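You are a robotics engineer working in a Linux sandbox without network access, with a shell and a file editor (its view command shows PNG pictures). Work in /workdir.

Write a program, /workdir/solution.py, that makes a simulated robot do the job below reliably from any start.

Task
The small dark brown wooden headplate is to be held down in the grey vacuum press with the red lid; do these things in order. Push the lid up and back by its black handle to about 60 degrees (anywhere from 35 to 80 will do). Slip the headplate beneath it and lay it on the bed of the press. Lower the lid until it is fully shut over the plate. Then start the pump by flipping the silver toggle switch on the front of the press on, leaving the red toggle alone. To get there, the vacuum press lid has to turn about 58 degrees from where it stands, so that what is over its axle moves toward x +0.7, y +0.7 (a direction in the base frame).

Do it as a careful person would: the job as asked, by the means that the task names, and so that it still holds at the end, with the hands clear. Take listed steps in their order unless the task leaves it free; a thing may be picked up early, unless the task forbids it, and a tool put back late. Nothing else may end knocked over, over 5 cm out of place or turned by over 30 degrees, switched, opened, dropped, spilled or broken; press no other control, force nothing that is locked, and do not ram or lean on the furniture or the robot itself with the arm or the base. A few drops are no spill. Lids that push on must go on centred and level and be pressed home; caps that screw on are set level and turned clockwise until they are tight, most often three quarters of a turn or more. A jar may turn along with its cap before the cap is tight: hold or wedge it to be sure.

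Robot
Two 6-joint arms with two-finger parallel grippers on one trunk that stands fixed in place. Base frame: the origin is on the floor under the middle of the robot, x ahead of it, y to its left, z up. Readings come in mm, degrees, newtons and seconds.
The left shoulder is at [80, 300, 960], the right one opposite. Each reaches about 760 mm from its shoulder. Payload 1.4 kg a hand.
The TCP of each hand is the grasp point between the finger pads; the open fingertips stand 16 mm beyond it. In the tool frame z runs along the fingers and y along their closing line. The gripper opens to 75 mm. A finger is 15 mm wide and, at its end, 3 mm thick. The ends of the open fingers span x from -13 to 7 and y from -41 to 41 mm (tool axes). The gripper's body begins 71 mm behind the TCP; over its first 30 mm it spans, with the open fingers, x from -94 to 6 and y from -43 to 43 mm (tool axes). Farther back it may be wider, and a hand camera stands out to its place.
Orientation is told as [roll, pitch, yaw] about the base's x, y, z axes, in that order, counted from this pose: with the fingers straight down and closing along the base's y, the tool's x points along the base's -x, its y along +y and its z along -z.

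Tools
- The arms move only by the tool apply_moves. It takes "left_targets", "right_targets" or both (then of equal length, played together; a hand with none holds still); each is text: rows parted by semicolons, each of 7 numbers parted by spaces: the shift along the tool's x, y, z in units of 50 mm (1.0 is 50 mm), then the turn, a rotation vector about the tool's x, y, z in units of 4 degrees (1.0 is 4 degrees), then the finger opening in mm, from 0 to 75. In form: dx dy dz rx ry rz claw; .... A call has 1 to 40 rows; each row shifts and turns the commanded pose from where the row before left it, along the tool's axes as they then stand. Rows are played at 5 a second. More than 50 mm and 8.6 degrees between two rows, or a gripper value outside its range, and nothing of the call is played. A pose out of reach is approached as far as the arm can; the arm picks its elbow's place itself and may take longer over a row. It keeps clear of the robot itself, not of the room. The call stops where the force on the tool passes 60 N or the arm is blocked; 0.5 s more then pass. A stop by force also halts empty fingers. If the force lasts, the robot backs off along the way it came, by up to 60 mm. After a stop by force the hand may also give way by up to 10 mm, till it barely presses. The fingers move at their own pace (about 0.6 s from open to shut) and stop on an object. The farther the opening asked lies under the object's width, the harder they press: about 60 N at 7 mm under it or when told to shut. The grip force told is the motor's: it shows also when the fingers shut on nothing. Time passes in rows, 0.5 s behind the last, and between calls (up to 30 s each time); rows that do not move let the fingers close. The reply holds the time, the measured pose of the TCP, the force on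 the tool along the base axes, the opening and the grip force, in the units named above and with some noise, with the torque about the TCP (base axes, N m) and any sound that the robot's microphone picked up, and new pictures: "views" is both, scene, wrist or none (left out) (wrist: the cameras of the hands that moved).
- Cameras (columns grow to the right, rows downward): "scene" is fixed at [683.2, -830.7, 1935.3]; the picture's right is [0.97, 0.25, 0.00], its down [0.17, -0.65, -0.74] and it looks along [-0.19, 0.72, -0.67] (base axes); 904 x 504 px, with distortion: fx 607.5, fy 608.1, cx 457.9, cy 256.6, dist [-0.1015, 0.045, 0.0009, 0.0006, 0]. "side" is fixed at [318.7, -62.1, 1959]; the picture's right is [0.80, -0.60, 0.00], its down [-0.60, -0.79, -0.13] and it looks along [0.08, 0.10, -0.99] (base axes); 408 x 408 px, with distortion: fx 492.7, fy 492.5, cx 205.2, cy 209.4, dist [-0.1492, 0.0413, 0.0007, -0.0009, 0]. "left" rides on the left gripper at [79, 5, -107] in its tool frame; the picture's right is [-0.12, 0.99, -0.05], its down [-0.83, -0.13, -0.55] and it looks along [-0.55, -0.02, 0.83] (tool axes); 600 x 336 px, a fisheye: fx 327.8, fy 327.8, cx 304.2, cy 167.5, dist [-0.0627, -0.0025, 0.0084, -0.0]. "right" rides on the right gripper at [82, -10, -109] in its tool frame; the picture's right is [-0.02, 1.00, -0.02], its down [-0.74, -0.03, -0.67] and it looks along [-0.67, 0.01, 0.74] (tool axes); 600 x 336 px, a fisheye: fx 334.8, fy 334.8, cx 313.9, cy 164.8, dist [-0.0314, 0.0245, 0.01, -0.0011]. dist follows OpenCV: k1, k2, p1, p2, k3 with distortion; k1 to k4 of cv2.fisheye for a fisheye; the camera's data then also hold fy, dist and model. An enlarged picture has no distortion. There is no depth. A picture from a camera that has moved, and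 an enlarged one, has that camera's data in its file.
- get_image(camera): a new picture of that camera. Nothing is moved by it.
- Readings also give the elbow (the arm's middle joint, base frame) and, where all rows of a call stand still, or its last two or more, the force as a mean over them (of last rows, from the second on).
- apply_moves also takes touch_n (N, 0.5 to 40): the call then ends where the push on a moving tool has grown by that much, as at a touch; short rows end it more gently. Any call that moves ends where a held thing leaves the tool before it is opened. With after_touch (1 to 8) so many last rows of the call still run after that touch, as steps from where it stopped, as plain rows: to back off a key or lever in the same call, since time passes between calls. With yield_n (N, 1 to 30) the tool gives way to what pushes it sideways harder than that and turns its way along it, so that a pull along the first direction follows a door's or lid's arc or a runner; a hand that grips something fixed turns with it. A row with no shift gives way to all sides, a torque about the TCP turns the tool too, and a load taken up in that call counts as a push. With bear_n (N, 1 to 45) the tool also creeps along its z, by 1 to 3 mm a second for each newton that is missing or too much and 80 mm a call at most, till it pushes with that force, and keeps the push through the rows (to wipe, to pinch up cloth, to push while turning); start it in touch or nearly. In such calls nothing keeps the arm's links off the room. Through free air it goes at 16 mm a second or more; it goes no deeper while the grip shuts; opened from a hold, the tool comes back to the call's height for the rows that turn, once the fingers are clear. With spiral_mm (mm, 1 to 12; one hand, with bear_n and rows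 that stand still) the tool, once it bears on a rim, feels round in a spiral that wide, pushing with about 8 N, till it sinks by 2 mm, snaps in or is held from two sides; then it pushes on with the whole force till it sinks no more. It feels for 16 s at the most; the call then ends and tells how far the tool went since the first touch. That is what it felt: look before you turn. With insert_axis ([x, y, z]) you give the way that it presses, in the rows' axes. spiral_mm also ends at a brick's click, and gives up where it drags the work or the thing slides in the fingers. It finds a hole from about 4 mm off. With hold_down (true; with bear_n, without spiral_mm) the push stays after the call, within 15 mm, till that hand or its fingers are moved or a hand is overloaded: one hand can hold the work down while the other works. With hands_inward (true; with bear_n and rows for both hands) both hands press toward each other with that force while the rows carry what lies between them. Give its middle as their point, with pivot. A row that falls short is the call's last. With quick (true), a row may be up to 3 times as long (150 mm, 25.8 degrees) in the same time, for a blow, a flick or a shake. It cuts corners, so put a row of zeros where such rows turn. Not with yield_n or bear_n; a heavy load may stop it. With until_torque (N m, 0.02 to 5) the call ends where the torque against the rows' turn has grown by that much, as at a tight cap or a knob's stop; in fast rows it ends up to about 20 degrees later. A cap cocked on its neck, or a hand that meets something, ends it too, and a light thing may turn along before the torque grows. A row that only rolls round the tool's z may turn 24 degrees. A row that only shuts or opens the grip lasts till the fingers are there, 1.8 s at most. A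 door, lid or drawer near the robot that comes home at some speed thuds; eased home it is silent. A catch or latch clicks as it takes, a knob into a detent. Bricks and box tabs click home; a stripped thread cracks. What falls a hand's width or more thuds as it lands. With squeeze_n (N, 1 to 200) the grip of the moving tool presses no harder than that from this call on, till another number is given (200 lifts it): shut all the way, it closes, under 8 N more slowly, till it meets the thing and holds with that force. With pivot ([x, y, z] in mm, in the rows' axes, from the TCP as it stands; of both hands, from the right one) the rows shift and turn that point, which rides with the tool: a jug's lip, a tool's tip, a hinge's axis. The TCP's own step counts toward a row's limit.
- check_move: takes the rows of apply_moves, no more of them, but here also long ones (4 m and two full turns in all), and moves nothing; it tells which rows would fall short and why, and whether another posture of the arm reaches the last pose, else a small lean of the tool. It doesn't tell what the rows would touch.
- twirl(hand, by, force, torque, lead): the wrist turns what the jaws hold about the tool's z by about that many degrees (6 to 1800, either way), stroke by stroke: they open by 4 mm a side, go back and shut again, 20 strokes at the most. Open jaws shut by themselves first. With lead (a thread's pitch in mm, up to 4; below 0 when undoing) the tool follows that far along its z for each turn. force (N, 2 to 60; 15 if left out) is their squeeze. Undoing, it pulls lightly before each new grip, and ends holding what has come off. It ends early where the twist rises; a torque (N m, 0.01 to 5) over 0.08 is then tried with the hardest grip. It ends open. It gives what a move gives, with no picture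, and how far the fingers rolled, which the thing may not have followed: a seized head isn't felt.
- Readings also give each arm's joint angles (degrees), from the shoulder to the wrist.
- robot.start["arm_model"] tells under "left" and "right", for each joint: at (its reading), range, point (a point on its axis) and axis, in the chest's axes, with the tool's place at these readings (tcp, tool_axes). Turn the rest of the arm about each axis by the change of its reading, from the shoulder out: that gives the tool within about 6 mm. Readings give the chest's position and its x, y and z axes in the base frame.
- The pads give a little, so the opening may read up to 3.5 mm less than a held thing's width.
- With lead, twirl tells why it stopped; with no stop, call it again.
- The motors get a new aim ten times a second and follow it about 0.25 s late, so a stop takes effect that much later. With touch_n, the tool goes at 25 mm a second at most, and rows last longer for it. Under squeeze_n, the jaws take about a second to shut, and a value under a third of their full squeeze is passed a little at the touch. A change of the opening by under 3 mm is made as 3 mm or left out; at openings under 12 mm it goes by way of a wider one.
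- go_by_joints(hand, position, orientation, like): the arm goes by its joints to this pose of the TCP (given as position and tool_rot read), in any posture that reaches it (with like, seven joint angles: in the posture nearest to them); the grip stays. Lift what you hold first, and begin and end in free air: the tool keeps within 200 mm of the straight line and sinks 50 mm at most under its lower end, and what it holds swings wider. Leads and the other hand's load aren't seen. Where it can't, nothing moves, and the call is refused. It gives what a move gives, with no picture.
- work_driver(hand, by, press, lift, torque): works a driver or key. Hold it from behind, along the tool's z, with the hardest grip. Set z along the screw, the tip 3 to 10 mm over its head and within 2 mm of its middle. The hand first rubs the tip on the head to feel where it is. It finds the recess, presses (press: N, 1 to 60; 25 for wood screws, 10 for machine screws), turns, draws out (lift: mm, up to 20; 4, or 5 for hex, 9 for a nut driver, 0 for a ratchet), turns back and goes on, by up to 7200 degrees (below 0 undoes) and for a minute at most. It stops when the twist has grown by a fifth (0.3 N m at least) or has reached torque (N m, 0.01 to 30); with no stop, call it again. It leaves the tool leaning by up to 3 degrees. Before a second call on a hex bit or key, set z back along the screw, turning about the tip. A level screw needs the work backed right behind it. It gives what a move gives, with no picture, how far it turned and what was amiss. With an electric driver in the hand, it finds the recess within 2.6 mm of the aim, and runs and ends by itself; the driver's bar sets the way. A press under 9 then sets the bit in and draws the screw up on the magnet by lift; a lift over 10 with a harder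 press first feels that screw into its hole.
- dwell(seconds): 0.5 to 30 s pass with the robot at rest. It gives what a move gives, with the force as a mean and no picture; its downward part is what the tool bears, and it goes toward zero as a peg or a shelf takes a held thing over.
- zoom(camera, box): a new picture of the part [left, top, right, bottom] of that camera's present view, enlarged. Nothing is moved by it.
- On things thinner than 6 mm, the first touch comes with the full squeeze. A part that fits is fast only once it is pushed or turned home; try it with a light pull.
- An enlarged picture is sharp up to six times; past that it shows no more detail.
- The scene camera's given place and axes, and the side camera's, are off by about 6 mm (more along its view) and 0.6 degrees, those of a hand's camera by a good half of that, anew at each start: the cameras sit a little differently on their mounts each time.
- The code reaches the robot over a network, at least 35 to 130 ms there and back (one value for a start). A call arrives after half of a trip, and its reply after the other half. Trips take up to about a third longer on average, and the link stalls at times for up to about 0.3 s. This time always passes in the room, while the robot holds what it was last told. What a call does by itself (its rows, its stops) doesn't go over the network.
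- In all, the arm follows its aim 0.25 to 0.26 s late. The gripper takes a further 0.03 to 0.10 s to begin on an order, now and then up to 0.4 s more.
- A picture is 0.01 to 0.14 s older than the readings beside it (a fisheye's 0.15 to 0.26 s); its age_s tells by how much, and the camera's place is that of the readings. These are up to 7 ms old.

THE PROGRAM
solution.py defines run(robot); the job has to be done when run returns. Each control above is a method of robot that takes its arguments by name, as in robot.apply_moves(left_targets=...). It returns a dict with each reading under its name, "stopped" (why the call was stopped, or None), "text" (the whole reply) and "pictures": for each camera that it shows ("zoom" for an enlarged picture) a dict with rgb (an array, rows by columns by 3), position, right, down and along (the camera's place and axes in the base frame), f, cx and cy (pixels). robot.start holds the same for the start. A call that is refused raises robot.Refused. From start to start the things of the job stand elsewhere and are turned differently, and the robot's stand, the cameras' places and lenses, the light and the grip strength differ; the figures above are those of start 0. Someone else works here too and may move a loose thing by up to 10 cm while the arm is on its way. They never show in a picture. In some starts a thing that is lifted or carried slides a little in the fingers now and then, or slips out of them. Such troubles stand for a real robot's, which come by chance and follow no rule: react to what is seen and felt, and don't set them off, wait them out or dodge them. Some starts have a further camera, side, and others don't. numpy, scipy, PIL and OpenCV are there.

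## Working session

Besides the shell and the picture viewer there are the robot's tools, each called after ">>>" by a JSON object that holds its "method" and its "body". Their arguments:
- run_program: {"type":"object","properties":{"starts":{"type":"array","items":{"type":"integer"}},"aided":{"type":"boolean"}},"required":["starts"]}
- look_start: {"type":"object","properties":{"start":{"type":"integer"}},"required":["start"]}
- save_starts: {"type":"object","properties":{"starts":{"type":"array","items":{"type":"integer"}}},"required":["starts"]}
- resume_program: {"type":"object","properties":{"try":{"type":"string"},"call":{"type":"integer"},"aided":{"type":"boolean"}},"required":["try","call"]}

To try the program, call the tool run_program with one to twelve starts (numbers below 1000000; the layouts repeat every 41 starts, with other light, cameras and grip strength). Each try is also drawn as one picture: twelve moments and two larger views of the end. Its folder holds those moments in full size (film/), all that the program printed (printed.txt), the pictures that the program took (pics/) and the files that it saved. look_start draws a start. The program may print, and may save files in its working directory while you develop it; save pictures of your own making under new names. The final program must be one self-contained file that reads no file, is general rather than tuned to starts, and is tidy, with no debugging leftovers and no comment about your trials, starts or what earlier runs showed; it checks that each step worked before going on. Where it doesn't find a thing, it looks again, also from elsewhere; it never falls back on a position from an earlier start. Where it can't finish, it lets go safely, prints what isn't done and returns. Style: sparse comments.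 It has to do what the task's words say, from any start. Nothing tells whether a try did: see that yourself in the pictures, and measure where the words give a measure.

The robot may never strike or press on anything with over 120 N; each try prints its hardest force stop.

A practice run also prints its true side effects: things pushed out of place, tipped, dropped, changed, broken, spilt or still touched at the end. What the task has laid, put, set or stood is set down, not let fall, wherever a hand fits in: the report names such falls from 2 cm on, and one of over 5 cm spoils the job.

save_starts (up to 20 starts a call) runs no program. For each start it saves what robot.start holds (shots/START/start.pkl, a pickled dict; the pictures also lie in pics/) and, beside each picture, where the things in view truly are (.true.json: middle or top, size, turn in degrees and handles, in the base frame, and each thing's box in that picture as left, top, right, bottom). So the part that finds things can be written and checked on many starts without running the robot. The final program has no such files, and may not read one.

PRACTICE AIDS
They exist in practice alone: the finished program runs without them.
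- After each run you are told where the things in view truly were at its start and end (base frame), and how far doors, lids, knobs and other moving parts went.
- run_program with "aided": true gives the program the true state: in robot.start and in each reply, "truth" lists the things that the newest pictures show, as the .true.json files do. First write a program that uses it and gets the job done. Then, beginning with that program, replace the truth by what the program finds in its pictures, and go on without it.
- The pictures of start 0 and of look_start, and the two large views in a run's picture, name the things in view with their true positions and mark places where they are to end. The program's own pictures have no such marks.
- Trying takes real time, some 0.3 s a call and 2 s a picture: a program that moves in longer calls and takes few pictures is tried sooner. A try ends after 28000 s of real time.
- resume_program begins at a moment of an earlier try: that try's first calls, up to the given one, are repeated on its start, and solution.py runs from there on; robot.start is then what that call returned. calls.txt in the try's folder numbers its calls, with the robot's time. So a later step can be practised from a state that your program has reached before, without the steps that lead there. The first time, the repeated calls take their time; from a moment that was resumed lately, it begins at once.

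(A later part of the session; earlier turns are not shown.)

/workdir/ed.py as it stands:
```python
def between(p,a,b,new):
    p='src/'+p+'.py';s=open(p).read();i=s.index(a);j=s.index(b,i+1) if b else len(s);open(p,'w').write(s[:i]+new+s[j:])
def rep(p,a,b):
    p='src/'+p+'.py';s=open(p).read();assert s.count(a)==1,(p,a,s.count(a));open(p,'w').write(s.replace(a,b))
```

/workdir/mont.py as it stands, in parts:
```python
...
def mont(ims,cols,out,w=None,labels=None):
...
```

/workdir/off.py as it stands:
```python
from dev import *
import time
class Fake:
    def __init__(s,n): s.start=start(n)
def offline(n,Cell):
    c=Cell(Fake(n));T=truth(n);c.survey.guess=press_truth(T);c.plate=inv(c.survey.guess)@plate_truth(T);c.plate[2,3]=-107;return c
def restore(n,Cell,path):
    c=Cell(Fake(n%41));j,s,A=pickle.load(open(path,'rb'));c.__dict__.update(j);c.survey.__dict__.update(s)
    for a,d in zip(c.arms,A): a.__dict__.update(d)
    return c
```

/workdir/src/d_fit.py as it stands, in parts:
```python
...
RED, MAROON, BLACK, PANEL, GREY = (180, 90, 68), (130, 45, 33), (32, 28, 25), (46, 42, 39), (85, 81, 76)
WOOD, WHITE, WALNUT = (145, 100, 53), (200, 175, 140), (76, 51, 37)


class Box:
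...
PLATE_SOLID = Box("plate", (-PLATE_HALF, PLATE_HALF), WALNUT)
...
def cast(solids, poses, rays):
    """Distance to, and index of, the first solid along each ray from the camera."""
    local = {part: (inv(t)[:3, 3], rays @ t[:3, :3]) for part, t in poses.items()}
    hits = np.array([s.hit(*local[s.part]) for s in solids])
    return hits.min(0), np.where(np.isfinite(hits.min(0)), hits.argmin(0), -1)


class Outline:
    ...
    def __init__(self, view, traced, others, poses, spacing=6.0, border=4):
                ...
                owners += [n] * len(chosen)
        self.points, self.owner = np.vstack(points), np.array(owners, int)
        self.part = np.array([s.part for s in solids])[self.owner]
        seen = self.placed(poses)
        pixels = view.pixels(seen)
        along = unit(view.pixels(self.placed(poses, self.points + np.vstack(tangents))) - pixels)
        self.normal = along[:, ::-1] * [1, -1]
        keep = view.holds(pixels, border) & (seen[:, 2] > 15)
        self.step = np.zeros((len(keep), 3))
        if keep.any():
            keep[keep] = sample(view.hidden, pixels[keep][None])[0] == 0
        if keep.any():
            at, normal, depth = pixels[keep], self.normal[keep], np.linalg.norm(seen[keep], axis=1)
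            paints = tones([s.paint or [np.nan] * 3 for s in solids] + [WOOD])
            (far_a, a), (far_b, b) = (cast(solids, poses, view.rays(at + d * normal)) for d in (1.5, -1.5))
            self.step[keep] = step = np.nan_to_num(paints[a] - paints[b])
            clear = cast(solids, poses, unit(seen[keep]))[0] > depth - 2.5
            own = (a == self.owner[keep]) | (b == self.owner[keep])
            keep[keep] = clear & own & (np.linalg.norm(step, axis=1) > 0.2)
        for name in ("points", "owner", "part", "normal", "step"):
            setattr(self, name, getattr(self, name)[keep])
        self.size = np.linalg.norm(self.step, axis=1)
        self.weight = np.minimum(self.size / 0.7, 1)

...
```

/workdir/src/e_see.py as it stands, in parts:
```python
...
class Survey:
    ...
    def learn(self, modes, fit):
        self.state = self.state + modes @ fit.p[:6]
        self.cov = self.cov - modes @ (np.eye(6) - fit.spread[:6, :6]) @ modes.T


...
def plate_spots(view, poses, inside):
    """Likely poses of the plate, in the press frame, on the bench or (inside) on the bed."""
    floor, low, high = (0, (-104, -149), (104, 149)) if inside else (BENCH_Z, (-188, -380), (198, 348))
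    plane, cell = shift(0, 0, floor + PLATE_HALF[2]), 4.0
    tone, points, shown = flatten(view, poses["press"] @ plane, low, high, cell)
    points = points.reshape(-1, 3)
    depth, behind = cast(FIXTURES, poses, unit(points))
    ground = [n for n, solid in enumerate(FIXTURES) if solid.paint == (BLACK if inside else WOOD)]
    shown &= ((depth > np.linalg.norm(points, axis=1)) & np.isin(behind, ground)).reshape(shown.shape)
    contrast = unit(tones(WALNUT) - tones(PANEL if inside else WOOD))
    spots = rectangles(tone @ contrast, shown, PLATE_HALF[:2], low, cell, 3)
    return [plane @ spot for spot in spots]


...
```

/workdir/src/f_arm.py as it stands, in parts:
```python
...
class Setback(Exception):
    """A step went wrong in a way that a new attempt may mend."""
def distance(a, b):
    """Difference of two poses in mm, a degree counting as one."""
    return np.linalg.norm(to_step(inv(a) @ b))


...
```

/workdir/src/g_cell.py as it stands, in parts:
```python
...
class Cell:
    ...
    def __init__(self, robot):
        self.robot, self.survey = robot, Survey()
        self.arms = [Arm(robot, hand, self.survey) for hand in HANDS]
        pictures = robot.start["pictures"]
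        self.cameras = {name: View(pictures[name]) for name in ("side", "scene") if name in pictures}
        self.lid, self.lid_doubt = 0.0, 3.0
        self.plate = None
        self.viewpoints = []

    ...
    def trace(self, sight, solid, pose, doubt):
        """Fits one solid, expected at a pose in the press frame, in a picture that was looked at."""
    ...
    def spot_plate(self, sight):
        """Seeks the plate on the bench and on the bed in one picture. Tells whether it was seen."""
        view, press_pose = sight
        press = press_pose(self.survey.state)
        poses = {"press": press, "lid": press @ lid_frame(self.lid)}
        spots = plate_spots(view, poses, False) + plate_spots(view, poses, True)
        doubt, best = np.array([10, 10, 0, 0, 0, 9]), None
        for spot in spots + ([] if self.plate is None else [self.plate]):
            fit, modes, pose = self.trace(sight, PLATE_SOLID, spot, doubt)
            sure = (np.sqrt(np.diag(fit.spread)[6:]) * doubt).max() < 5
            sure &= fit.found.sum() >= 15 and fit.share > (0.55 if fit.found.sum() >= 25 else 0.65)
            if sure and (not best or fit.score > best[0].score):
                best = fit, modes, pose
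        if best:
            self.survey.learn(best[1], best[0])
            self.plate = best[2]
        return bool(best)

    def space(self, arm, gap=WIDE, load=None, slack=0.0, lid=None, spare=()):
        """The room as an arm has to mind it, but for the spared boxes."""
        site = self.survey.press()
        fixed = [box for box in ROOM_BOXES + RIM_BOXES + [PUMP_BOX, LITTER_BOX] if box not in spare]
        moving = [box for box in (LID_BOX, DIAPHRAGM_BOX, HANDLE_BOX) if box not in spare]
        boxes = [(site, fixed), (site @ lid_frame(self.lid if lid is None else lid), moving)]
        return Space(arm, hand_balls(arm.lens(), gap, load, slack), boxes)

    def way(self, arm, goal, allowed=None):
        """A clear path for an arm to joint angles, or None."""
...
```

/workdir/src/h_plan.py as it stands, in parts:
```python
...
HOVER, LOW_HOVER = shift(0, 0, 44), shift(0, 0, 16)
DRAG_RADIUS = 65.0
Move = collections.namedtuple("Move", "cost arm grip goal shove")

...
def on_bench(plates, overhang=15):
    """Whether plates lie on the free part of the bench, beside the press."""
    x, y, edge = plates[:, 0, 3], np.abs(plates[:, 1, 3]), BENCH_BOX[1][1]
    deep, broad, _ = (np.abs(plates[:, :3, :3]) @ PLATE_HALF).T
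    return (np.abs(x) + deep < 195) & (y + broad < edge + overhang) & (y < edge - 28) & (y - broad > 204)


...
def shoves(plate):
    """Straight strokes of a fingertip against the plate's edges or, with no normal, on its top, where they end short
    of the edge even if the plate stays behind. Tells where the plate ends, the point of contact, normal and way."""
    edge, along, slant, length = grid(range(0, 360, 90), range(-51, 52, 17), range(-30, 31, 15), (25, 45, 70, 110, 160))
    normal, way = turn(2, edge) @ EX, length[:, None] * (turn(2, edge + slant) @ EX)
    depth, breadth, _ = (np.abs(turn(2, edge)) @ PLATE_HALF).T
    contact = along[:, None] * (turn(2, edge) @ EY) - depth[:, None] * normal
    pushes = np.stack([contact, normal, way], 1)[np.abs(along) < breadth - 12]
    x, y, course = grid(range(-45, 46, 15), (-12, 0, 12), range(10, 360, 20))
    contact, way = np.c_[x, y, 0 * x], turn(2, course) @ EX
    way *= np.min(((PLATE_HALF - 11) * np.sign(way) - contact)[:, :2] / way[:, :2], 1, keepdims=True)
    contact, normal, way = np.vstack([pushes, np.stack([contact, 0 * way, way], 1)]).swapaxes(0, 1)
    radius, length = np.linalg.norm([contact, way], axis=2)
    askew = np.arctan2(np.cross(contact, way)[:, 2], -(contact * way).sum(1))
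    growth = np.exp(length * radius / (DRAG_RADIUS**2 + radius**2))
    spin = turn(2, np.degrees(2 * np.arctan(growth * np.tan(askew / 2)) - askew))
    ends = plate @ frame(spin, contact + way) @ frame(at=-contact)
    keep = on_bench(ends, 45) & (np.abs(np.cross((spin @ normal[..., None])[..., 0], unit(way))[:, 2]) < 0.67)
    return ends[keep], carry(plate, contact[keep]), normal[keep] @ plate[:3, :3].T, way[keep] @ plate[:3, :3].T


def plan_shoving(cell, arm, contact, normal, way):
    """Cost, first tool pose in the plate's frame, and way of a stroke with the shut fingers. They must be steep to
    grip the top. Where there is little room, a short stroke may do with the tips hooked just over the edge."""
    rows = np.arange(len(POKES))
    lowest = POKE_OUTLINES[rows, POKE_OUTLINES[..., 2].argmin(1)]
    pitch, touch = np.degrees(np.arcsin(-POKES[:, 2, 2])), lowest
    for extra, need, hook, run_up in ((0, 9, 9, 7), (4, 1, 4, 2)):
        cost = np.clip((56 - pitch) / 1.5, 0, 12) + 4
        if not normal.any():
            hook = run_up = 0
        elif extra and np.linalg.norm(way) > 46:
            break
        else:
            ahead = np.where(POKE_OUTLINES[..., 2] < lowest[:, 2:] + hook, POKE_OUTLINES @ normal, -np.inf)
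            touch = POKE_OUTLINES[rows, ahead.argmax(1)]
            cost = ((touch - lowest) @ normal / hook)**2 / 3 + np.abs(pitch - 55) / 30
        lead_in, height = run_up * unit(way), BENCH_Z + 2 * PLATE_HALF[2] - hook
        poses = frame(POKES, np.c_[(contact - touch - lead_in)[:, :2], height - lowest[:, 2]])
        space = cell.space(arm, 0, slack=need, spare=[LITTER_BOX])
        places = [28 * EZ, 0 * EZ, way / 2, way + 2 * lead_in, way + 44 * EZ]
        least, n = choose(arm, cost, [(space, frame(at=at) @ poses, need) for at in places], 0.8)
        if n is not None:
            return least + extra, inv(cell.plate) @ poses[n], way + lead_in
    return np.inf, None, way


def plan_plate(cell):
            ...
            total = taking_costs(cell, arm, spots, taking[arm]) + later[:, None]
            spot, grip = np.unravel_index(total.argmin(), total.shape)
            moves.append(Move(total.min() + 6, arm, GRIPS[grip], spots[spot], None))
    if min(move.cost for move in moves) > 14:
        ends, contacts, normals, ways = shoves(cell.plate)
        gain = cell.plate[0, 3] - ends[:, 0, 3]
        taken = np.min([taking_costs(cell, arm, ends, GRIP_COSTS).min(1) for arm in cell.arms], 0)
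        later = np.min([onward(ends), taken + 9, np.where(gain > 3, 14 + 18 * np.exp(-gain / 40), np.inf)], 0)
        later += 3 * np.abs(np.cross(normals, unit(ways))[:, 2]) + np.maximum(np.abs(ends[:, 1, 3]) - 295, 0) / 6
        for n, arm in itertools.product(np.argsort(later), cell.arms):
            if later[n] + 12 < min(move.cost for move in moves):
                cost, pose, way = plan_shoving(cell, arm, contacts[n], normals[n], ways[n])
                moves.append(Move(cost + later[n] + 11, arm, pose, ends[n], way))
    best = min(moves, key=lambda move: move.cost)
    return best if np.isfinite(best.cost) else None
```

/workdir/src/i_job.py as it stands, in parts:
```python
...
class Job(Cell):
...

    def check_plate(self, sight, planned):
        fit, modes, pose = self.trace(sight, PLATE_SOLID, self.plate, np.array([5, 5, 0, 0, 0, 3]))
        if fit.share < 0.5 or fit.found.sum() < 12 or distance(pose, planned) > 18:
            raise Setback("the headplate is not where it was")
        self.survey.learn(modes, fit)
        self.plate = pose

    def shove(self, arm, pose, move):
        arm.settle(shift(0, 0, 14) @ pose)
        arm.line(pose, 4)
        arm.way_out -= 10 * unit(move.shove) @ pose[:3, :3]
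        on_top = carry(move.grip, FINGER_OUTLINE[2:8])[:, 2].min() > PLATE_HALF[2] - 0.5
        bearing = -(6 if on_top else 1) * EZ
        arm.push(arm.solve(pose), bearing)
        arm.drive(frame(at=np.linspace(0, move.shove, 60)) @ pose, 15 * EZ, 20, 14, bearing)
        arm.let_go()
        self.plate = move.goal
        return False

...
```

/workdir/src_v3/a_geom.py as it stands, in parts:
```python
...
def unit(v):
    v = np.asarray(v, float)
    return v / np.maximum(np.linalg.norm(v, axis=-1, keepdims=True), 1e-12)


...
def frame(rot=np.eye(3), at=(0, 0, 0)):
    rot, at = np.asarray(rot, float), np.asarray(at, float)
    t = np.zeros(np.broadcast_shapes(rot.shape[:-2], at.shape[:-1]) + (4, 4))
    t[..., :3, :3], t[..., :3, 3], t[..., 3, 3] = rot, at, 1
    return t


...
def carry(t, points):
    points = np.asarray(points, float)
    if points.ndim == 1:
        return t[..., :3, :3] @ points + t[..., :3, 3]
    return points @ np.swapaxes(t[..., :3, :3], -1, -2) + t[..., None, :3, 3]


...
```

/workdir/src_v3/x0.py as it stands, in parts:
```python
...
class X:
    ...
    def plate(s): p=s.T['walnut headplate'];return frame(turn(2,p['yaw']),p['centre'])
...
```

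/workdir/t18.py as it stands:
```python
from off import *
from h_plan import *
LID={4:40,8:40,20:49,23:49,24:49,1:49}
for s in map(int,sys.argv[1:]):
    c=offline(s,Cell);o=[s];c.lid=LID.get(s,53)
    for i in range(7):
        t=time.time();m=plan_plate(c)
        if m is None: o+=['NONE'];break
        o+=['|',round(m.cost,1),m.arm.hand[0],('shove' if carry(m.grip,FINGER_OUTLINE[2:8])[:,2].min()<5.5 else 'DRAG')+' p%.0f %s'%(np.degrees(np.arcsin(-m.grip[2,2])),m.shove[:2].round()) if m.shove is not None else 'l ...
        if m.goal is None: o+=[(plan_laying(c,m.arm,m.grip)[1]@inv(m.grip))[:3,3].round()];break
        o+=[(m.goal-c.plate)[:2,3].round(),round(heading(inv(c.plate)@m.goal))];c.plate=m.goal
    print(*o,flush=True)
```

```bash
cd /workdir && grep -n "plan\|plate \|LOAD" runs/022_start28/dbg.txt | sed -e "s/array//g; s/  */ /g" | cut -c1-220 | head -40; echo; grep -n "plan\|plate \|LOAD" runs/022_start22/dbg.txt | sed -e "s/array//g; s/  */ /g" | cut -c1-220 | head -50
```

```text
78: 68 121.3 LOAD_PLATE cpu 11 [lid 51.5 sw -0 pl [ 87.2 288.3 -107. ] -123]
86: 72 131.8 fit 14 plate 0.71 39 |p| 0.4
87: 72 131.8 plate True (([ 91. , 286.5, -107. ]), 61.0) [lid 51.5 sw -0 pl [ 87.2 288.3 -107. ] -123]
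88: 72 131.8 plan (50.9, 'right', ([-7.5, -1.9, 17. ]), ([ 0.1, -0.9, -0.4]), (([ 51.7, 279.6, -107. ]), 57), (([-39.7, -7.7, 0. ]),))
97: 80 169.1 fit 15 plate 0.89 86 |p| 1.3
98: 80 169.1 plate None (([ 90.1, 284.8, -107. ]), 57.5) [lid 51.5 sw -0 pl [ 87.2 288.3 -107. ] -123]
105: 84 172.7 fit 16 plate 0.86 85 |p| 0.5
106: 84 172.7 plate None (([ 89.1, 286.9, -107. ]), 57.6) [lid 51.5 sw -0 pl [ 87.2 288.3 -107. ] -123]
118:102 203.0 LOAD_PLATE cpu 32 [lid 51.5 sw -0 pl [ 51.4 280.6 -107. ] -123]
126:107 217.0 fit 19 plate 0.79 48 |p| 0.6
127:107 217.0 fit 19 plate 0.49 20 |p| 0.6
128:107 217.0 fit 19 plate 0.75 46 |p| 0.3
129:107 217.0 plate True (([ 52.6, 280.3, -107. ]), 57.7) [lid 51.5 sw -0 pl [ 51.4 280.6 -107. ] -123]
130:107 217.0 plan (40.1, 'right', ([ 11.6, -32. , 13.9]), ([ 0.3, -0.8, -0.5]), (([ 9.7, 290.9, -107. ]), 62), (([-44.9, 14. , 0. ]),))
138:113 250.0 fit 20 plate 0.85 92 |p| 0.8
139:113 250.0 plate None (([ 54.8, 278.7, -107. ]), 56.7) [lid 51.5 sw -0 pl [ 51.4 280.6 -107. ] -123]
146:117 254.0 fit 21 plate 0.93 98 |p| 0.2
147:117 254.0 plate None (([ 54.7, 278.8, -107. ]), 56.7) [lid 51.5 sw -0 pl [ 51.4 280.6 -107. ] -123]
166:136 282.8 LOAD_PLATE cpu 51 [lid 51.5 sw -0 pl [ 9.1 294.8 -107. ] -121]
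174:141 297.4 fit 24 plate 0.87 53 |p| 0.3
175:141 297.4 fit 24 plate 0.57 35 |p| 3.8
176:141 297.4 fit 24 plate 0.61 28 |p| 0.5
177:141 297.4 fit 24 plate 0.87 53 |p| 0.6
178:141 297.4 plate True (([ 10.3, 294.8, -107. ]), 58.6) [lid 51.5 sw -0 pl [ 9.1 294.8 -107. ] -121]
179:141 297.4 plan (22.5, 'right', ([-17.9, -44.5, 10.9]), ([ 0. , -0.8, -0.6]), (([ -45.1, 318.6, -107. ]), 38), (([-73.9, 21.8, 0. ]),))
187:151 327.5 fit 25 plate 0.91 93 |p| 0.3
188:151 327.5 plate None (([ 10. , 295.6, -107. ]), 58.2) [lid 51.5 sw -0 pl [ 9.1 294.8 -107. ] -121]
195:157 333.2 fit 26 plate 0.89 95 |p| 0.7
196:157 333.2 plate None (([ 10.2, 296.5, -107. ]), 58.4) [lid 51.5 sw -0 pl [ 9.1 294.8 -107. ] -121]
216:178 364.1 LOAD_PLATE cpu 66 [lid 51.5 sw -0 pl [ -58.4 320.4 -107. ] -122]
224:183 376.3 fit 29 plate 0.74 34 |p| 0.3
225:183 376.3 fit 29 plate 0.74 34 |p| 2.5
226:183 376.3 plate True (([ -58.6, 320.8, -107. ]), 57.6) [lid 51.5 sw -0 pl [ -58.4 320.4 -107. ] -122]
227:183 376.3 plan (14.1, 'right', ([42.1, 0. , 12.4]), ([ 0.7, 0. , -0.7]), (([-125., 320., -107.]), 13), (None,))
236:189 404.2 fit 30 plate 0.37 18 |p| 0.3
238:189 404.2 LOAD_PLATE cpu 78 [lid 51.5 sw -0 pl [ -58.4 320.4 -107. ] -122]
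246:194 418.9 fit 33 plate 0.74 34 |p| 0.3
247:194 418.9 fit 33 plate 0.74 34 |p| 0.0
248:194 418.9 plate True (([ -58.5, 320.9, -107. ]), 57.6) [lid 51.5 sw -0 pl [ -58.4 320.4 -107. ] -122]
249:194 418.9 plan (14.1, 'right', ([42.1, 0. , 12.4]), ([ 0.7, 0. , -0.7]), (([-125., 320., -107.]), -2), (None,))

80: 69 129.3 LOAD_PLATE cpu 11 [lid 53.5 sw -0 pl [ 29.5 275.9 -107. ] -98]
88: 74 140.8 fit 14 plate 0.83 53 |p| 0.3
89: 74 140.8 fit 14 plate 0.53 34 |p| 1.3
90: 74 140.8 plate True (([ 29.7, 275.7, -107. ]), 81.5) [lid 53.5 sw -0 pl [ 29.5 275.9 -107. ] -98]
91: 74 140.8 plan (24.7, 'right', ([ 33. , -45.1, 10.9]), ([ 0.2, -0.8, -0.6]), (([ -51.2, 276.3, -107. ]), 123), (([-115.7, 17.3, 0. ]),))
100: 82 170.1 fit 15 plate 0.88 110 |p| 1.0
101: 82 170.1 plate None (([ 31.2, 276.6, -107. ]), 80.5) [lid 53.5 sw -0 pl [ 29.5 275.9 -107. ] -98]
108: 86 173.8 fit 16 plate 0.88 103 |p| 0.2
109: 86 173.8 plate None (([ 31.5, 276.3, -107. ]), 80.7) [lid 53.5 sw -0 pl [ 29.5 275.9 -107. ] -98]
134:110 216.2 LOAD_PLATE cpu 26 [lid 53.5 sw -0 pl [ -82. 300.2 -107. ] -97]
145:115 228.8 fit 19 plate 1.00 63 |p| 0.1
146:115 228.8 fit 19 plate 0.43 26 |p| 1.4
147:115 228.8 fit 19 plate 1.00 63 |p| 4.3
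148:115 228.8 fit 19 plate 0.70 44 |p| 5.5
149:115 228.8 plate True (([ -80.8, 300.3, -107. ]), 83.0) [lid 53.5 sw -0 pl [ -82. 300.2 -107. ] -97]
150:115 228.8 plan (7.2, 'left', ([ 7.2, -0. , 9.8]), ([-0.9, 0. , -0.4]), (([ -75., 292., -107.]), 143), (None,))
162:121 254.2 LOAD_PLATE cpu 40 [lid 53.5 sw -0 pl [ -82. 300.2 -107. ] -97]
170:126 265.8 fit 24 plate 1.00 63 |p| 0.1
171:126 265.8 fit 24 plate 0.43 26 |p| 1.4
172:126 265.8 fit 24 plate 0.98 62 |p| 4.3
173:126 265.8 fit 24 plate 1.00 63 |p| 0.0
174:126 265.8 plate True (([ -81. , 300.3, -107. ]), 83.1) [lid 53.5 sw -0 pl [ -82. 300.2 -107. ] -97]
175:126 265.8 plan (7.3, 'left', ([ 7.2, -0. , 9.8]), ([-0.9, 0. , -0.4]), (([-100., 306., -107.]), -172), (None,))
184:131 288.8 fit 25 plate 0.83 40 |p| 1.0
185:131 288.8 plate None (([ -81.7, 300.9, -107. ]), 81.7) [lid 53.5 sw -0 pl [ -82. 300.2 -107. ] -97]
193:135 293.3 fit 26 plate 0.68 77 |p| 2.6
194:135 293.3 plate None (([ -81.1, 304.2, -107. ]), 84.1) [lid 53.5 sw -0 pl [ -82. 300.2 -107. ] -97]
200:146 304.7 fit 27 plate 0.61 49 |p| 0.9
203:151 316.7 fit 28 plate 0.84 106 |p| 1.0
212:159 325.9 LOAD_PLATE cpu 54 [lid 53.5 sw -0 pl [ -99. 302.5 -107. ] 8]
220:164 337.0 fit 31 plate 0.95 52 |p| 0.2
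221:164 337.0 fit 31 plate 0.56 31 |p| 0.8
222:164 337.0 fit 31 plate 0.98 54 |p| 0.4
223:164 337.0 plate True (([ -98.6, 302.2, -107. ]), -172.6) [lid 53.5 sw -0 pl [ -99. 302.5 -107. ] 8]
224:164 337.0 plan (0.0, 'right', ([38.6, -0. , 11.3]), ([-0.8, 0. , -0.6]), None, (None,))
233:170 359.0 fit 32 plate 0.89 50 |p| 0.4
234:170 359.0 plate None (([ -98.5, 304.1, -107. ]), -172.9) [lid 53.5 sw -0 pl [ -99. 302.5 -107. ] 8]
241:175 363.8 fit 33 plate 0.80 55 |p| 0.3
242:175 363.8 plate None (([ -98.6, 304.9, -107. ]), -172.9) [lid 53.5 sw -0 pl [ -99. 302.5 -107. ] 8]
248:185 374.7 fit 34 plate 0.58 29 |p| 0.3
251:189 385.0 fit 35 plate 0.90 44 |p| 0.4
260:197 393.9 LOAD_PLATE cpu 67 [lid 53.5 sw -0 pl [ 4.9 -2.6 7. ] 1]
268:201 401.1 fit 38 plate 0.70 30 |p| 0.5
269:201 401.1 fit 38 plate 0.91 21 |p| 0.3
270:201 401.1 fit 38 plate 0.53 16 |p| 0.8
271:201 401.1 fit 38 plate 0.91 21 |p| 0.6
272:201 401.1 plate True (([ 179.1, -55.9, -107. ]), 89.9) [lid 53.5 sw -0 pl [ 4.9 -2.6 7. ] 1]
273:201 401.1 plan None
```

```bash
cd /workdir && cat mont.py; python mont.py runs/022_start28/f030.jpg runs/022_start22/f038.jpg runs/022_start22/f026.jpg runs/022_start28/f029.jpg; for s in 6 8; do grep "plan\|LOAD" runs/022_start$s/dbg.txt | sed -e "s/array//g; s/  */ /g" | cut -c1-200; done
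```

```text
import cv2,numpy as np,sys
def mont(ims,cols,out,w=None,labels=None):
    ims=[cv2.imread(i) if isinstance(i,str) else i for i in ims]
    if w is None: w=max(i.shape[1] for i in ims)
    ims=[cv2.resize(i,(w,int(i.shape[0]*w/i.shape[1])),interpolation=cv2.INTER_AREA if w<i.shape[1] else cv2.INTER_CUBIC) for i in ims]
    h=max(i.shape[0] for i in ims)
    rows=(len(ims)+cols-1)//cols
    M=np.zeros((rows*h,cols*w,3),np.uint8)
    for k,i in enumerate(ims):
        i=i.copy()
        if labels: cv2.putText(i,str(labels[k]),(4,18),0,0.6,(0,255,255),2)
        M[k//cols*h:k//cols*h+i.shape[0],k%cols*w:k%cols*w+w]=i
    cv2.imwrite(out,M)
 66 108.7 LOAD_PLATE cpu 9 [lid 58.9 sw -0 pl [ 124.2 271.2 -107. ] -111]
 71 122.5 plan (13.8, 'left', ([ -2. , -40.2, 14.8]), ([-0.3, -0.5, -0.8]), (([ 82.2, 287.2, -107. ]), 69), (([-48.5, 18.8, 0. ]),))
103 183.3 LOAD_PLATE cpu 29 [lid 58.9 sw -0 pl [ 80.6 284.5 -107. ] -110]
107 190.4 plan (0.0, 'left', ([38.6, -0. , 11.3]), ([-0.8, 0. , -0.6]), None, (None,))
139 260.0 LOAD_PLATE cpu 43 [lid 58.9 sw -0 pl [-0.7 16. 7. ] -31]
 58 96.9 LOAD_PLATE cpu 13 [lid 39.6 sw -0 pl [ 110.2 272.5 -107. ] 69]
 63 110.6 plan (17.9, 'left', ([ 24.3, -42.5, 8.4]), ([-0.3, -0.8, -0.6]), (([ 32.1, 291. , -107. ]), 111), (([-109.4, 41.5, 0. ]),))
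103 191.6 LOAD_PLATE cpu 23 [lid 39.6 sw -0 pl [ -0.4 308.7 -107. ] 71]
108 202.2 plan (13.6, 'left', ([ 73.4, -37.4, 12.8]), ([ 0.2, -0.5, -0.8]), (([ -70.2, 296.4, -107. ]), 114), (([-116.7, 7.7, 0. ]),))
136 253.6 LOAD_PLATE cpu 33 [lid 39.6 sw -0 pl [ -45.8 295.2 -107. ] 108]
140 262.0 plan (-0.0, 'left', ([55.6, -0. , 8.1]), ([-1. , 0. , -0.3]), None, (None,))
170 322.5 LOAD_PLATE cpu 44 [lid 39.6 sw -0 pl [-15.7 73.4 7. ] 171]
```

View /workdir/v/a.png

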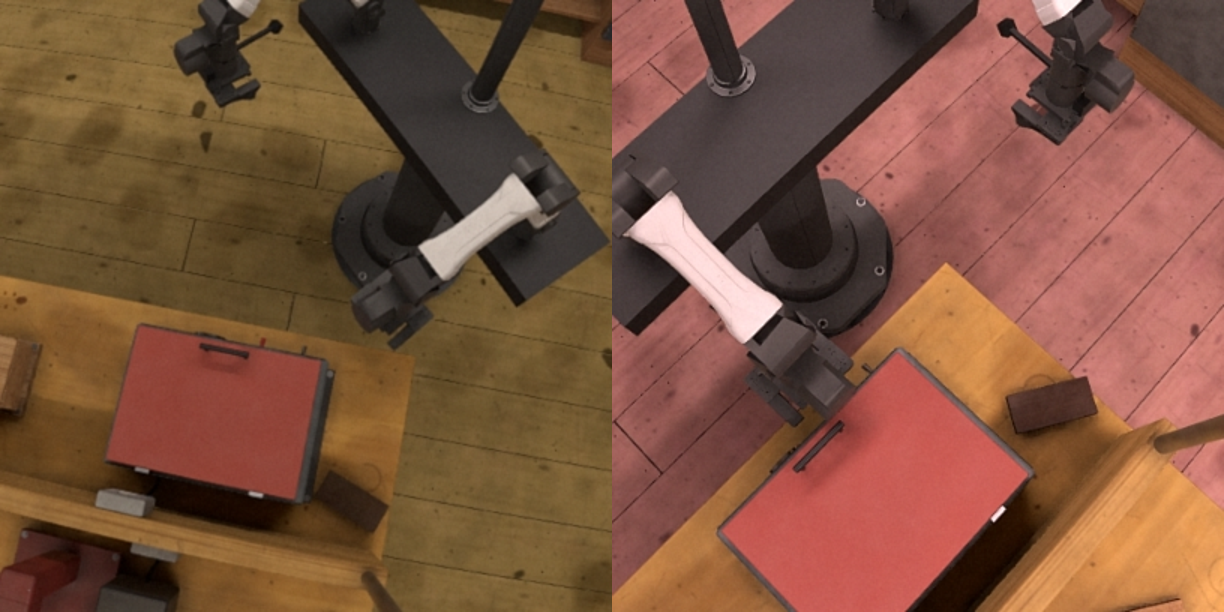

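```bash
cd /workdir && cat >> mont.py <<'E'
if __name__=='__main__': mont(sys.argv[3:],int(sys.argv[1]),'v/a.png',int(sys.argv[2]))
E
python mont.py 2 640 runs/022_start28/f030.jpg runs/022_start22/f026.jpg runs/022_start22/f038.jpg  runs/022_start28/f029.jpg
```

```text
(no output)
```

View /workdir/v/a.png

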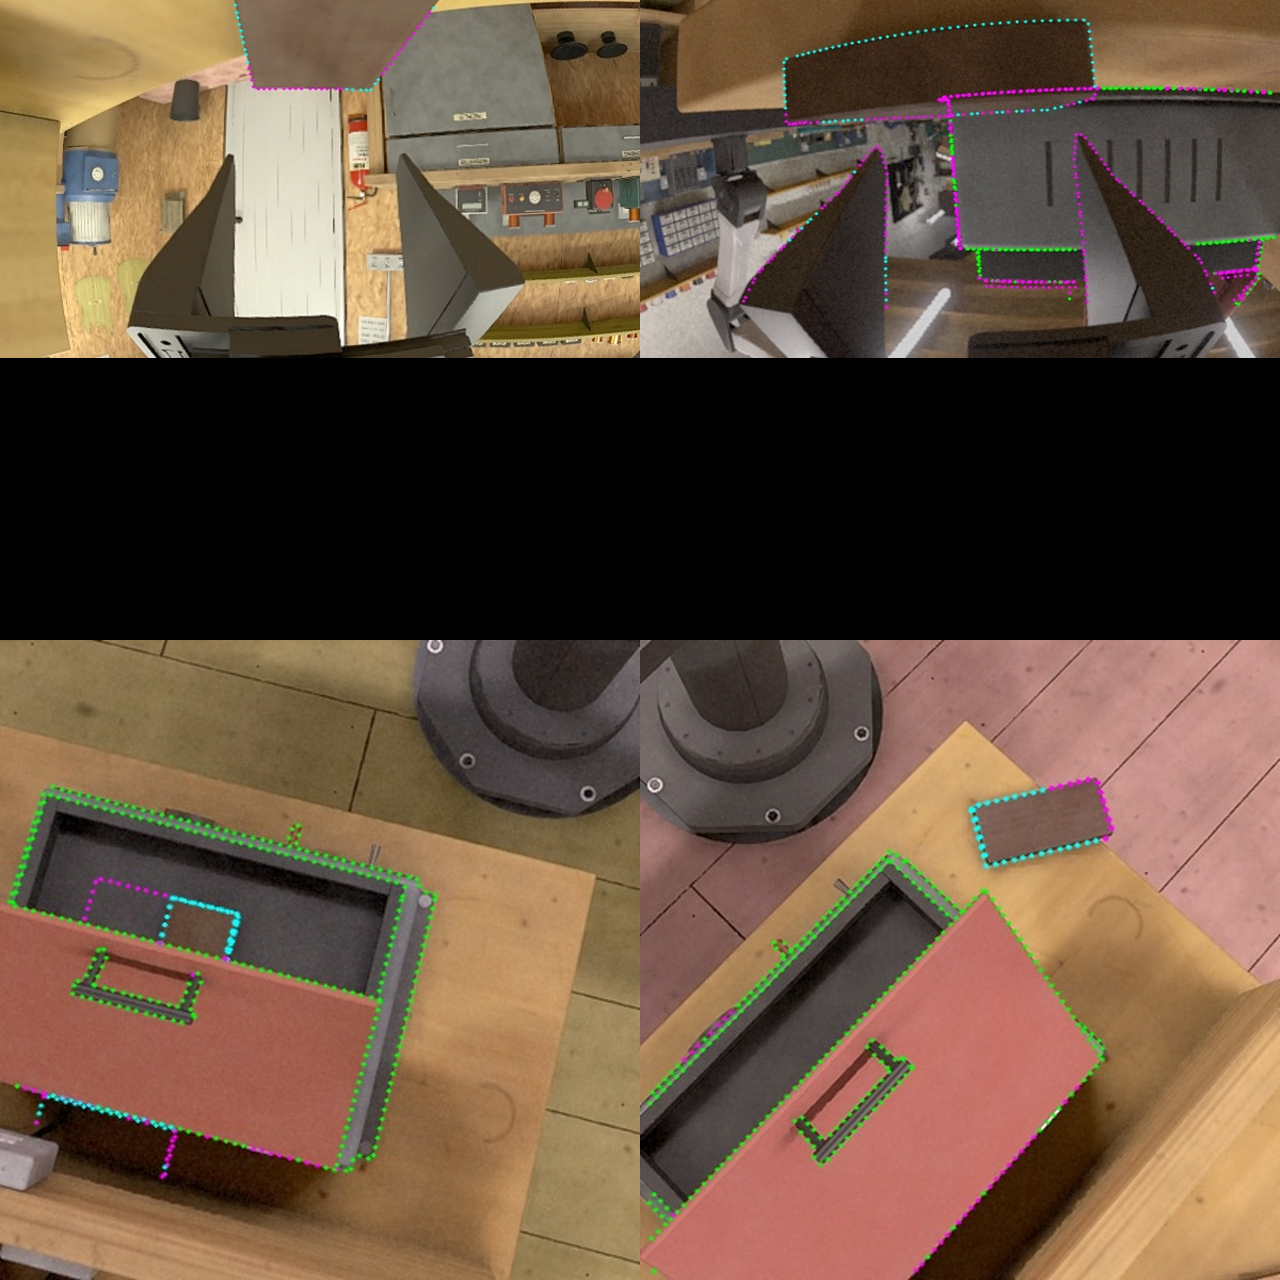

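```bash
cd /workdir && export OMP_NUM_THREADS=1 && cat > e1.py <<'E'
from ed import *
rep('d_fit',"""        self.step = np.zeros((len(keep), 3))
""","""        self.step, self.weight = np.zeros((len(keep), 3)), np.zeros(len(keep))
""")
rep('d_fit',"""            clear = cast(solids""","""            self.weight[keep] = np.where(np.minimum(a, b) < 0, UNKNOWN_GROUND, 1)
            clear = cast(solids""")
rep('d_fit','"normal", "step"):','"normal", "step", "weight"):')
rep('d_fit',"self.weight = np.minimum(self.size / 0.7, 1)","self.weight *= np.minimum(self.size / 0.7, 1)")
rep('d_fit',"(76, 51, 37)\n","(76, 51, 37)\nUNKNOWN_GROUND = 0.35  # weight of an edge that is seen against the room\n")
rep('e_see',"    return [plane @ spot for spot in spots]","    return [plane @ spot for spot in spots if inside or spot[0, 3] < 0 or abs(spot[1, 3]) > 200]")
between('g_cell',"        doubt, best = np.array([10","    def space(","""        doubt, best = np.array([10, 10, 0, 0, 0, 9]), (0.55, None)
        for spot in spots + ([] if self.plate is None else [self.plate]):
            fit, modes, pose = self.trace(sight, PLATE_SOLID, spot, doubt)
            if (np.sqrt(np.diag(fit.spread)[6:]) * doubt).max() < 5 and fit.found.sum() >= 15:
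                merit = (fit.share - 0.5) * np.sqrt(fit.found.sum())
                best = max(best, (merit, (fit, modes, pose)), key=lambda found: found[0])
        if best[1]:
            fit, modes, self.plate = best[1]
            self.survey.learn(modes, fit)
        return bool(best[1])

""")
between('h_plan',"    radius, length = np.linalg.norm([contact","def plan_shoving","""    ends = plate @ frame(at=way)
    keep = on_bench(ends, 35)
    return ends[keep], carry(plate, contact[keep]), normal[keep] @ plate[:3, :3].T, way[keep] @ plate[:3, :3].T


""")
rep('h_plan','DRAG_RADIUS = 65.0\n','')
rep('h_plan',"range(-30, 31, 15), (25, 45, 70, 110, 160))","range(-36, 37, 12), (25, 45, 80, 120, 160))")
rep('h_plan',"""        later += 3 * np.abs(np.cross(normals, unit(ways))[:, 2]) + np.maximum(np.abs(ends[:, 1, 3]) - 295, 0) / 6
""","""        askew = np.abs(np.cross([3 * normals, (contacts - cell.plate[:3, 3]) / 15], unit(ways))[..., 2])
        later += askew.sum(0) + np.maximum(np.abs(ends[:, 1, 3]) - 290, 0) / 4
""")
between('i_job',"    def check_plate","    def shove",'''    def check_plate(self, sight, planned):
        """Refines the plate's pose. If it isn't made out, it must have been found there a second time."""
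        fit, modes, pose = self.trace(sight, PLATE_SOLID, self.plate, np.array([5, 5, 0, 0, 0, 3]))
        if fit.share > 0.5 and fit.found.sum() >= 12 and distance(pose, planned) < 18:
            self.survey.learn(modes, fit)
            self.plate = pose
        elif np.linalg.norm(planned[:3, 3] - self.missed_at) > 5:
            self.missed_at = planned[:3, 3]
            raise Setback("the headplate is not seen where it was")

''')
rep('g_cell',"        self.plate = None\n","        self.plate, self.missed_at = None, np.zeros(3)\n")
E
python e1.py; (python t18.py 8 1 22 10 > o1.txt & python t18.py 28 6 17 > o2.txt; wait); cat o1.txt o2.txt; grep -l search_press t*.py; ./lg 022 8 170 140 | grep -v "push\|settle"
```

```text
8 | 33.2 l shove p35 [-125.   20.] t7.3 [-118.   19.] 0 | 23.9 l shove p50 [-127.   -6.] t7.4 [-120.   -6.] 0 | 6.2 l lean 24 t6.9 [2. 7.] 15 | -0.0 l lean 72 t6.4 [-12.  72.  14.]
1 | 17.2 l shove p56 [-125.   24.] t11.5 [-118.   23.] 0 | 1.3 l lean 64 t7.3 [-12.  18.   7.]
22 | 27.4 r shove p35 [-126.   18.] t11.2 [-119.   17.] 0 | 7.2 l lean 64 t9.6 [-11.  -1.] 60 | 0.0 r lean 56 t8.7 [-0.  0.  7.]
10 | 17.5 r shove p45 [50. 16.] t29.0 [43. 14.] 0 | 2.8 r lean 48 t9.5 [-12.   0.   7.]
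28 | 48.7 r shove p25 [-46.   7.] t17.8 [-44.   7.] 0 | 26.2 r shove p30 [-167.   -9.] t9.0 [-160.   -9.] 0 | 4.7 r lean 48 t7.3 [-24.   0.   7.]
6 | 13.8 l shove p56 [-49.  18.] t12.3 [-42.  16.] 0 | -0.0 l lean 56 t8.6 [-12.  18.   7.]
17 | 26.6 r shove p45 [-125.   20.] t11.1 [-119.   19.] 0 | 7.8 r lean 16 t9.4 [-4. -3.] -75 | 0.0 r lean 56 t8.6 [-0.  0.  7.]
t15.py
170 322.5 out [-67.4 81.2 60.5] [lid 39.6 sw -0 pl [-15.7 73.4 7.] 171]
170 322.5 LOAD_PLATE cpu 44 [lid 39.6 sw -0 pl [-15.7 73.4 7.] 171]
171 322.5 look side lid 39.6/0.4 [lid 39.6 sw -0 pl [-15.7 73.4 7.] 171]
172 322.5 look scene lid 39.7/0.4 [lid 39.6 sw -0 pl [-15.7 73.4 7.] 171]
174 335.1 travel left [-374.8 404.5 108.4] [0. -29. 104. 74. -0. 0.] [lid 39.6 sw -0 pl [-15.7 73.4 7.] 171]
175 335.1 look side lid 39.6/0.4 [lid 39.6 sw -0 pl [-15.7 73.4 7.] 171]
175 335.1 plate False (([-12., 72., 7.]), 170.0) [lid 39.6 sw -0 pl [-15.7 73.4 7.] 171]
176 335.1 look scene lid 39.8/0.4 [lid 39.6 sw -0 pl [-15.7 73.4 7.] 171]
176 335.1 plate True (([-15.9, 74.5, 7.]), 171.0) [lid 39.6 sw -0 pl [-15.7 73.4 7.] 171]
176 335.1 SHUT_LID cpu 48 [lid 39.6 sw -0 pl [-15.7 73.4 7.] 171]
177 335.1 look side lid 39.6/0.4 [lid 39.6 sw -0 pl [-15.7 73.4 7.] 171]
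178 335.1 look scene lid 39.7/0.4 [lid 39.6 sw -0 pl [-15.7 73.4 7.] 171]
178 335.1 stroke left [39.7 16. 12. -50. 90.] [0. 16. -3. -20. 90.] 13.9
179 342.1 grip (5.5,) 6.0
181 352.3 travel left [-58.2 53. 240.6] [-5. 43. 36. 18. -0. 80.] [lid 39.6 sw -0 pl [-15.7 73.4 7.] 171]
188 358.1 look left lid 39.7/0.4 ('jump', ([1.7, 1.6, -1.1]), ([0.2, 0.5, 0.2, -4.8, -1.2, -7.2])) [lid 39.6 sw -0 pl [-15.7 73.4 7.] 171]
196 365.1 look left lid 39.8/0.4 ('jump', ([-0.1, 0.1, -0.1]), ([0.2, 0.5, 0.2, -4.8, -1.2, -7.3])) [lid 39.6 sw -0 pl [-15.7 73.4 7.] 171]
201 370.4 line [-41.2 30.1 206.] miss [0.1 3.1 0.1 -0.1 0. -0.1] [lid 38.9 sw -0 pl [-15.7 73.4 7.] 171]
203 373.3 out [-62.1 59. 262.7] [lid 38.9 sw -0 pl [-15.7 73.4 7.] 171]
210 378.8 look left lid 39.4/0.4 ('jump', ([0. , -0.9, 0.5]), ([0.1, 0.5, 0.1, -4.9, -1.1, -7.5])) [lid 38.9 sw -0 pl [-15.7 73.4 7.] 171]
214 382.3 look left lid 39.2/0.4 ('jump', ([-0.3, -0.4, -1.]), ([0.1, 0.5, 0.1, -4.9, -1.2, -7.5])) [lid 38.9 sw -0 pl [-15.7 73.4 7.] 171]
221 389.1 line [-42.9 30.1 204.6] miss [-2.7 18.8 -7.4 -2.2 -0.1 0.] [lid 38.1 sw -0 pl [-15.7 73.4 7.] 171]
223 391.5 out [-70. 65.2 281.9] [lid 38.1 sw -0 pl [-15.7 73.4 7.] 171]
228 396.0 look left lid 38.6/0.4 ('jump', ([0. , -0.2, 0.3]), ([0.1, 0.5, 0.1, -5. , -1.1, -7.6])) [lid 38.1 sw -0 pl [-15.7 73.4 7.] 171]
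231 399.0 look left lid 38.7/0.4 ('jump', ([-0.2, -0. , -1.3]), ([0.1, 0.6, 0.1, -4.9, -1.2, -7.5])) [lid 38.1 sw -0 pl [-15.7 73.4 7.] 171]
239 406.9 line [-44.6 30.1 203.1] miss [-3.2 17.8 -7.5 -1.6 -0.3 0.1] [lid 38.0 sw -0 pl [-15.7 73.4 7.] 171]
241 409.3 out [-73.2 65.7 280.2] [lid 38.0 sw -0 pl [-15.7 73.4 7.] 171]
245 413.0 look left lid 38.3/0.4 ('jump', ([0.4, 0.6, -0.1]), ([0.1, 0.6, 0.1, -4.9, -1.3, -7.6])) [lid 38.0 sw -0 pl [-15.7 73.4 7.] 171]
249 416.3 look left lid 38.4/0.4 ('jump', ([0.1, -0.1, -0.1]), ([0.1, 0.6, 0. , -4.9, -1.3, -7.5])) [lid 38.0 sw -0 pl [-15.7 73.4 7.] 171]
256 423.2 line [-45.4 30.1 202.4] miss [-1.7 10.6 -4. -0.8 -0.2 -0.] [lid 38.0 sw -0 pl [-15.7 73.4 7.] 171]
258 425.6 out [-69.4 59.9 267.9] [lid 38.0 sw -0 pl [-15.7 73.4 7.] 171]
258 425.6 BACK_OFF cpu 52 [lid 38.0 sw -0 pl [-15.7 73.4 7.] 171]
258 425.6 SHUT_LID cpu 52 [lid 38.0 sw -0 pl [-15.7 73.4 7.] 171]
259 425.6 look side lid 38.1/0.4 [lid 38.0 sw -0 pl [-15.7 73.4 7.] 171]
260 425.6 look scene lid 38.2/0.4 [lid 38.0 sw -0 pl [-15.7 73.4 7.] 171]
260 425.6 stroke left [38.2 16. 15. -55. 90.] [0. 16. 15. -45. 90.] 13.7
261 428.0 travel left [-68.2 60.4 248.7] [-4. 38. 45. 15. 5. 79.] [lid 38.0 sw -0 pl [-15.7 73.4 7.] 171]
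264 430.1 look left lid 38.8/0.4 ('jump', ([-1.2, -0.6, 0.7]), ([-0. , 0.5, -0. , -4.9, -1.1, -7.6])) [lid 38.0 sw -0 pl [-15.7 73.4 7.] 171]
268 433.6 look left lid 39.1/0.4 ('jump', ([-0.3, 0.8, 0.4]), ([-0.1, 0.4, -0. , -4.8, -1.2, -7.6])) [lid 38.0 sw -0 pl [-15.7 73.4 7.] 171]
272 438.0 line [-42.5 31.2 205.] miss [-1.1 2.2 -5.6 0.9 0.3 -0.1] [lid 38.0 sw -0 pl [-15.7 73.4 7.] 171]
273 439.0 grip (5.5,) 6.0
299 486.5 TEXT ['heard: thud']
302 492.1 out [-134.4 63.2 60.9] [lid -0.0 sw -0 pl [-15.7 73.4 7.] 171]
304 493.1 look left lid -0.0/0.4 ('jump', ([-1.2, -1.4, -0.3]), ([0. , 0.4, -0.1, -4.7, -1.2, -7.2])) [lid -0.0 sw -0 pl [-15.7 73.4 7.] 171]
304 493.1 SHUT_LID cpu 54 [lid -0.0 sw -0 pl [-15.7 73.4 7.] 171]
305 493.1 look side lid -0.1/0.4 [lid -0.0 sw -0 pl [-15.7 73.4 7.] 171]
306 493.1 look scene lid -0.0/0.4 [lid -0.0 sw -0 pl [-15.7 73.4 7.] 171]
306 493.1 START_PUMP cpu 55 [lid -0.0 sw -0 pl [-15.7 73.4 7.] 171]
307 495.9 grip (0,) 0.0
308 501.6 travel left [-193.1 133.4 -83.] [-25. 54. 90. -25. -73. 56.] [lid -0.0 sw -0 pl [-15.7 73.4 7.] 171]
311 503.4 look left lid -0.0/0.4 ('jump', ([-0.1, -1.4, 1.]), ([-0. , 0.3, 0.1, -4.7, -1.3, -7.1])) [lid -0.0 sw -0 pl [-15.7 73.4 7.] 171]
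315 507.7 look left lid -0.1/0.4 ('jump', ([-1.7, -1.9, 0.1]), ([-0. , 0.3, 0.2, -4.9, -1.2, -6.8])) [lid -0.0 sw -0 pl [-15.7 73.4 7.] 171]
332 526.9 TEXT ['heard: click']
334 529.3 out [-199.7 134.8 -65.6] [lid 0.0 sw 50 pl [-15.7 73.4 7.] 171]
335 531.7 travel left [-261.9 43.8 -38.4] [-35. 54. 87. -42. -66. 78.] [lid 0.0 sw 50 pl [-15.7 73.4 7.] 171]
336 533.1 grip (75.0,) 75.2
338 534.2 look left lid 0.1/0.4 ('jump', ([1.5, 0.6, -0.1]), ([-0. , 0.3, 0.5, -4.9, -1.7, -7.1])) [lid 0.0 sw 50 pl [-15.7 73.4 7.] 171]
339 534.2 gauge 73.5 [lid 0.0 sw 50 pl [-15.7 73.4 7.] 171]
339 534.2 LEAVE cpu 58 [lid 0.0 sw 50 pl [-15.7 73.4 7.] 171]
339 534.2 BACK_OFF cpu 58 [lid 0.0 sw 50 pl [-15.7 73.4 7.] 171]
341 546.9 travel left [-374.4 406.2 109.6] [1. -29. 104. 75. -0. 1.] [lid 0.0 sw 50 pl [-15.7 73.4 7.] 171]
341 546.9 END cpu 58
```

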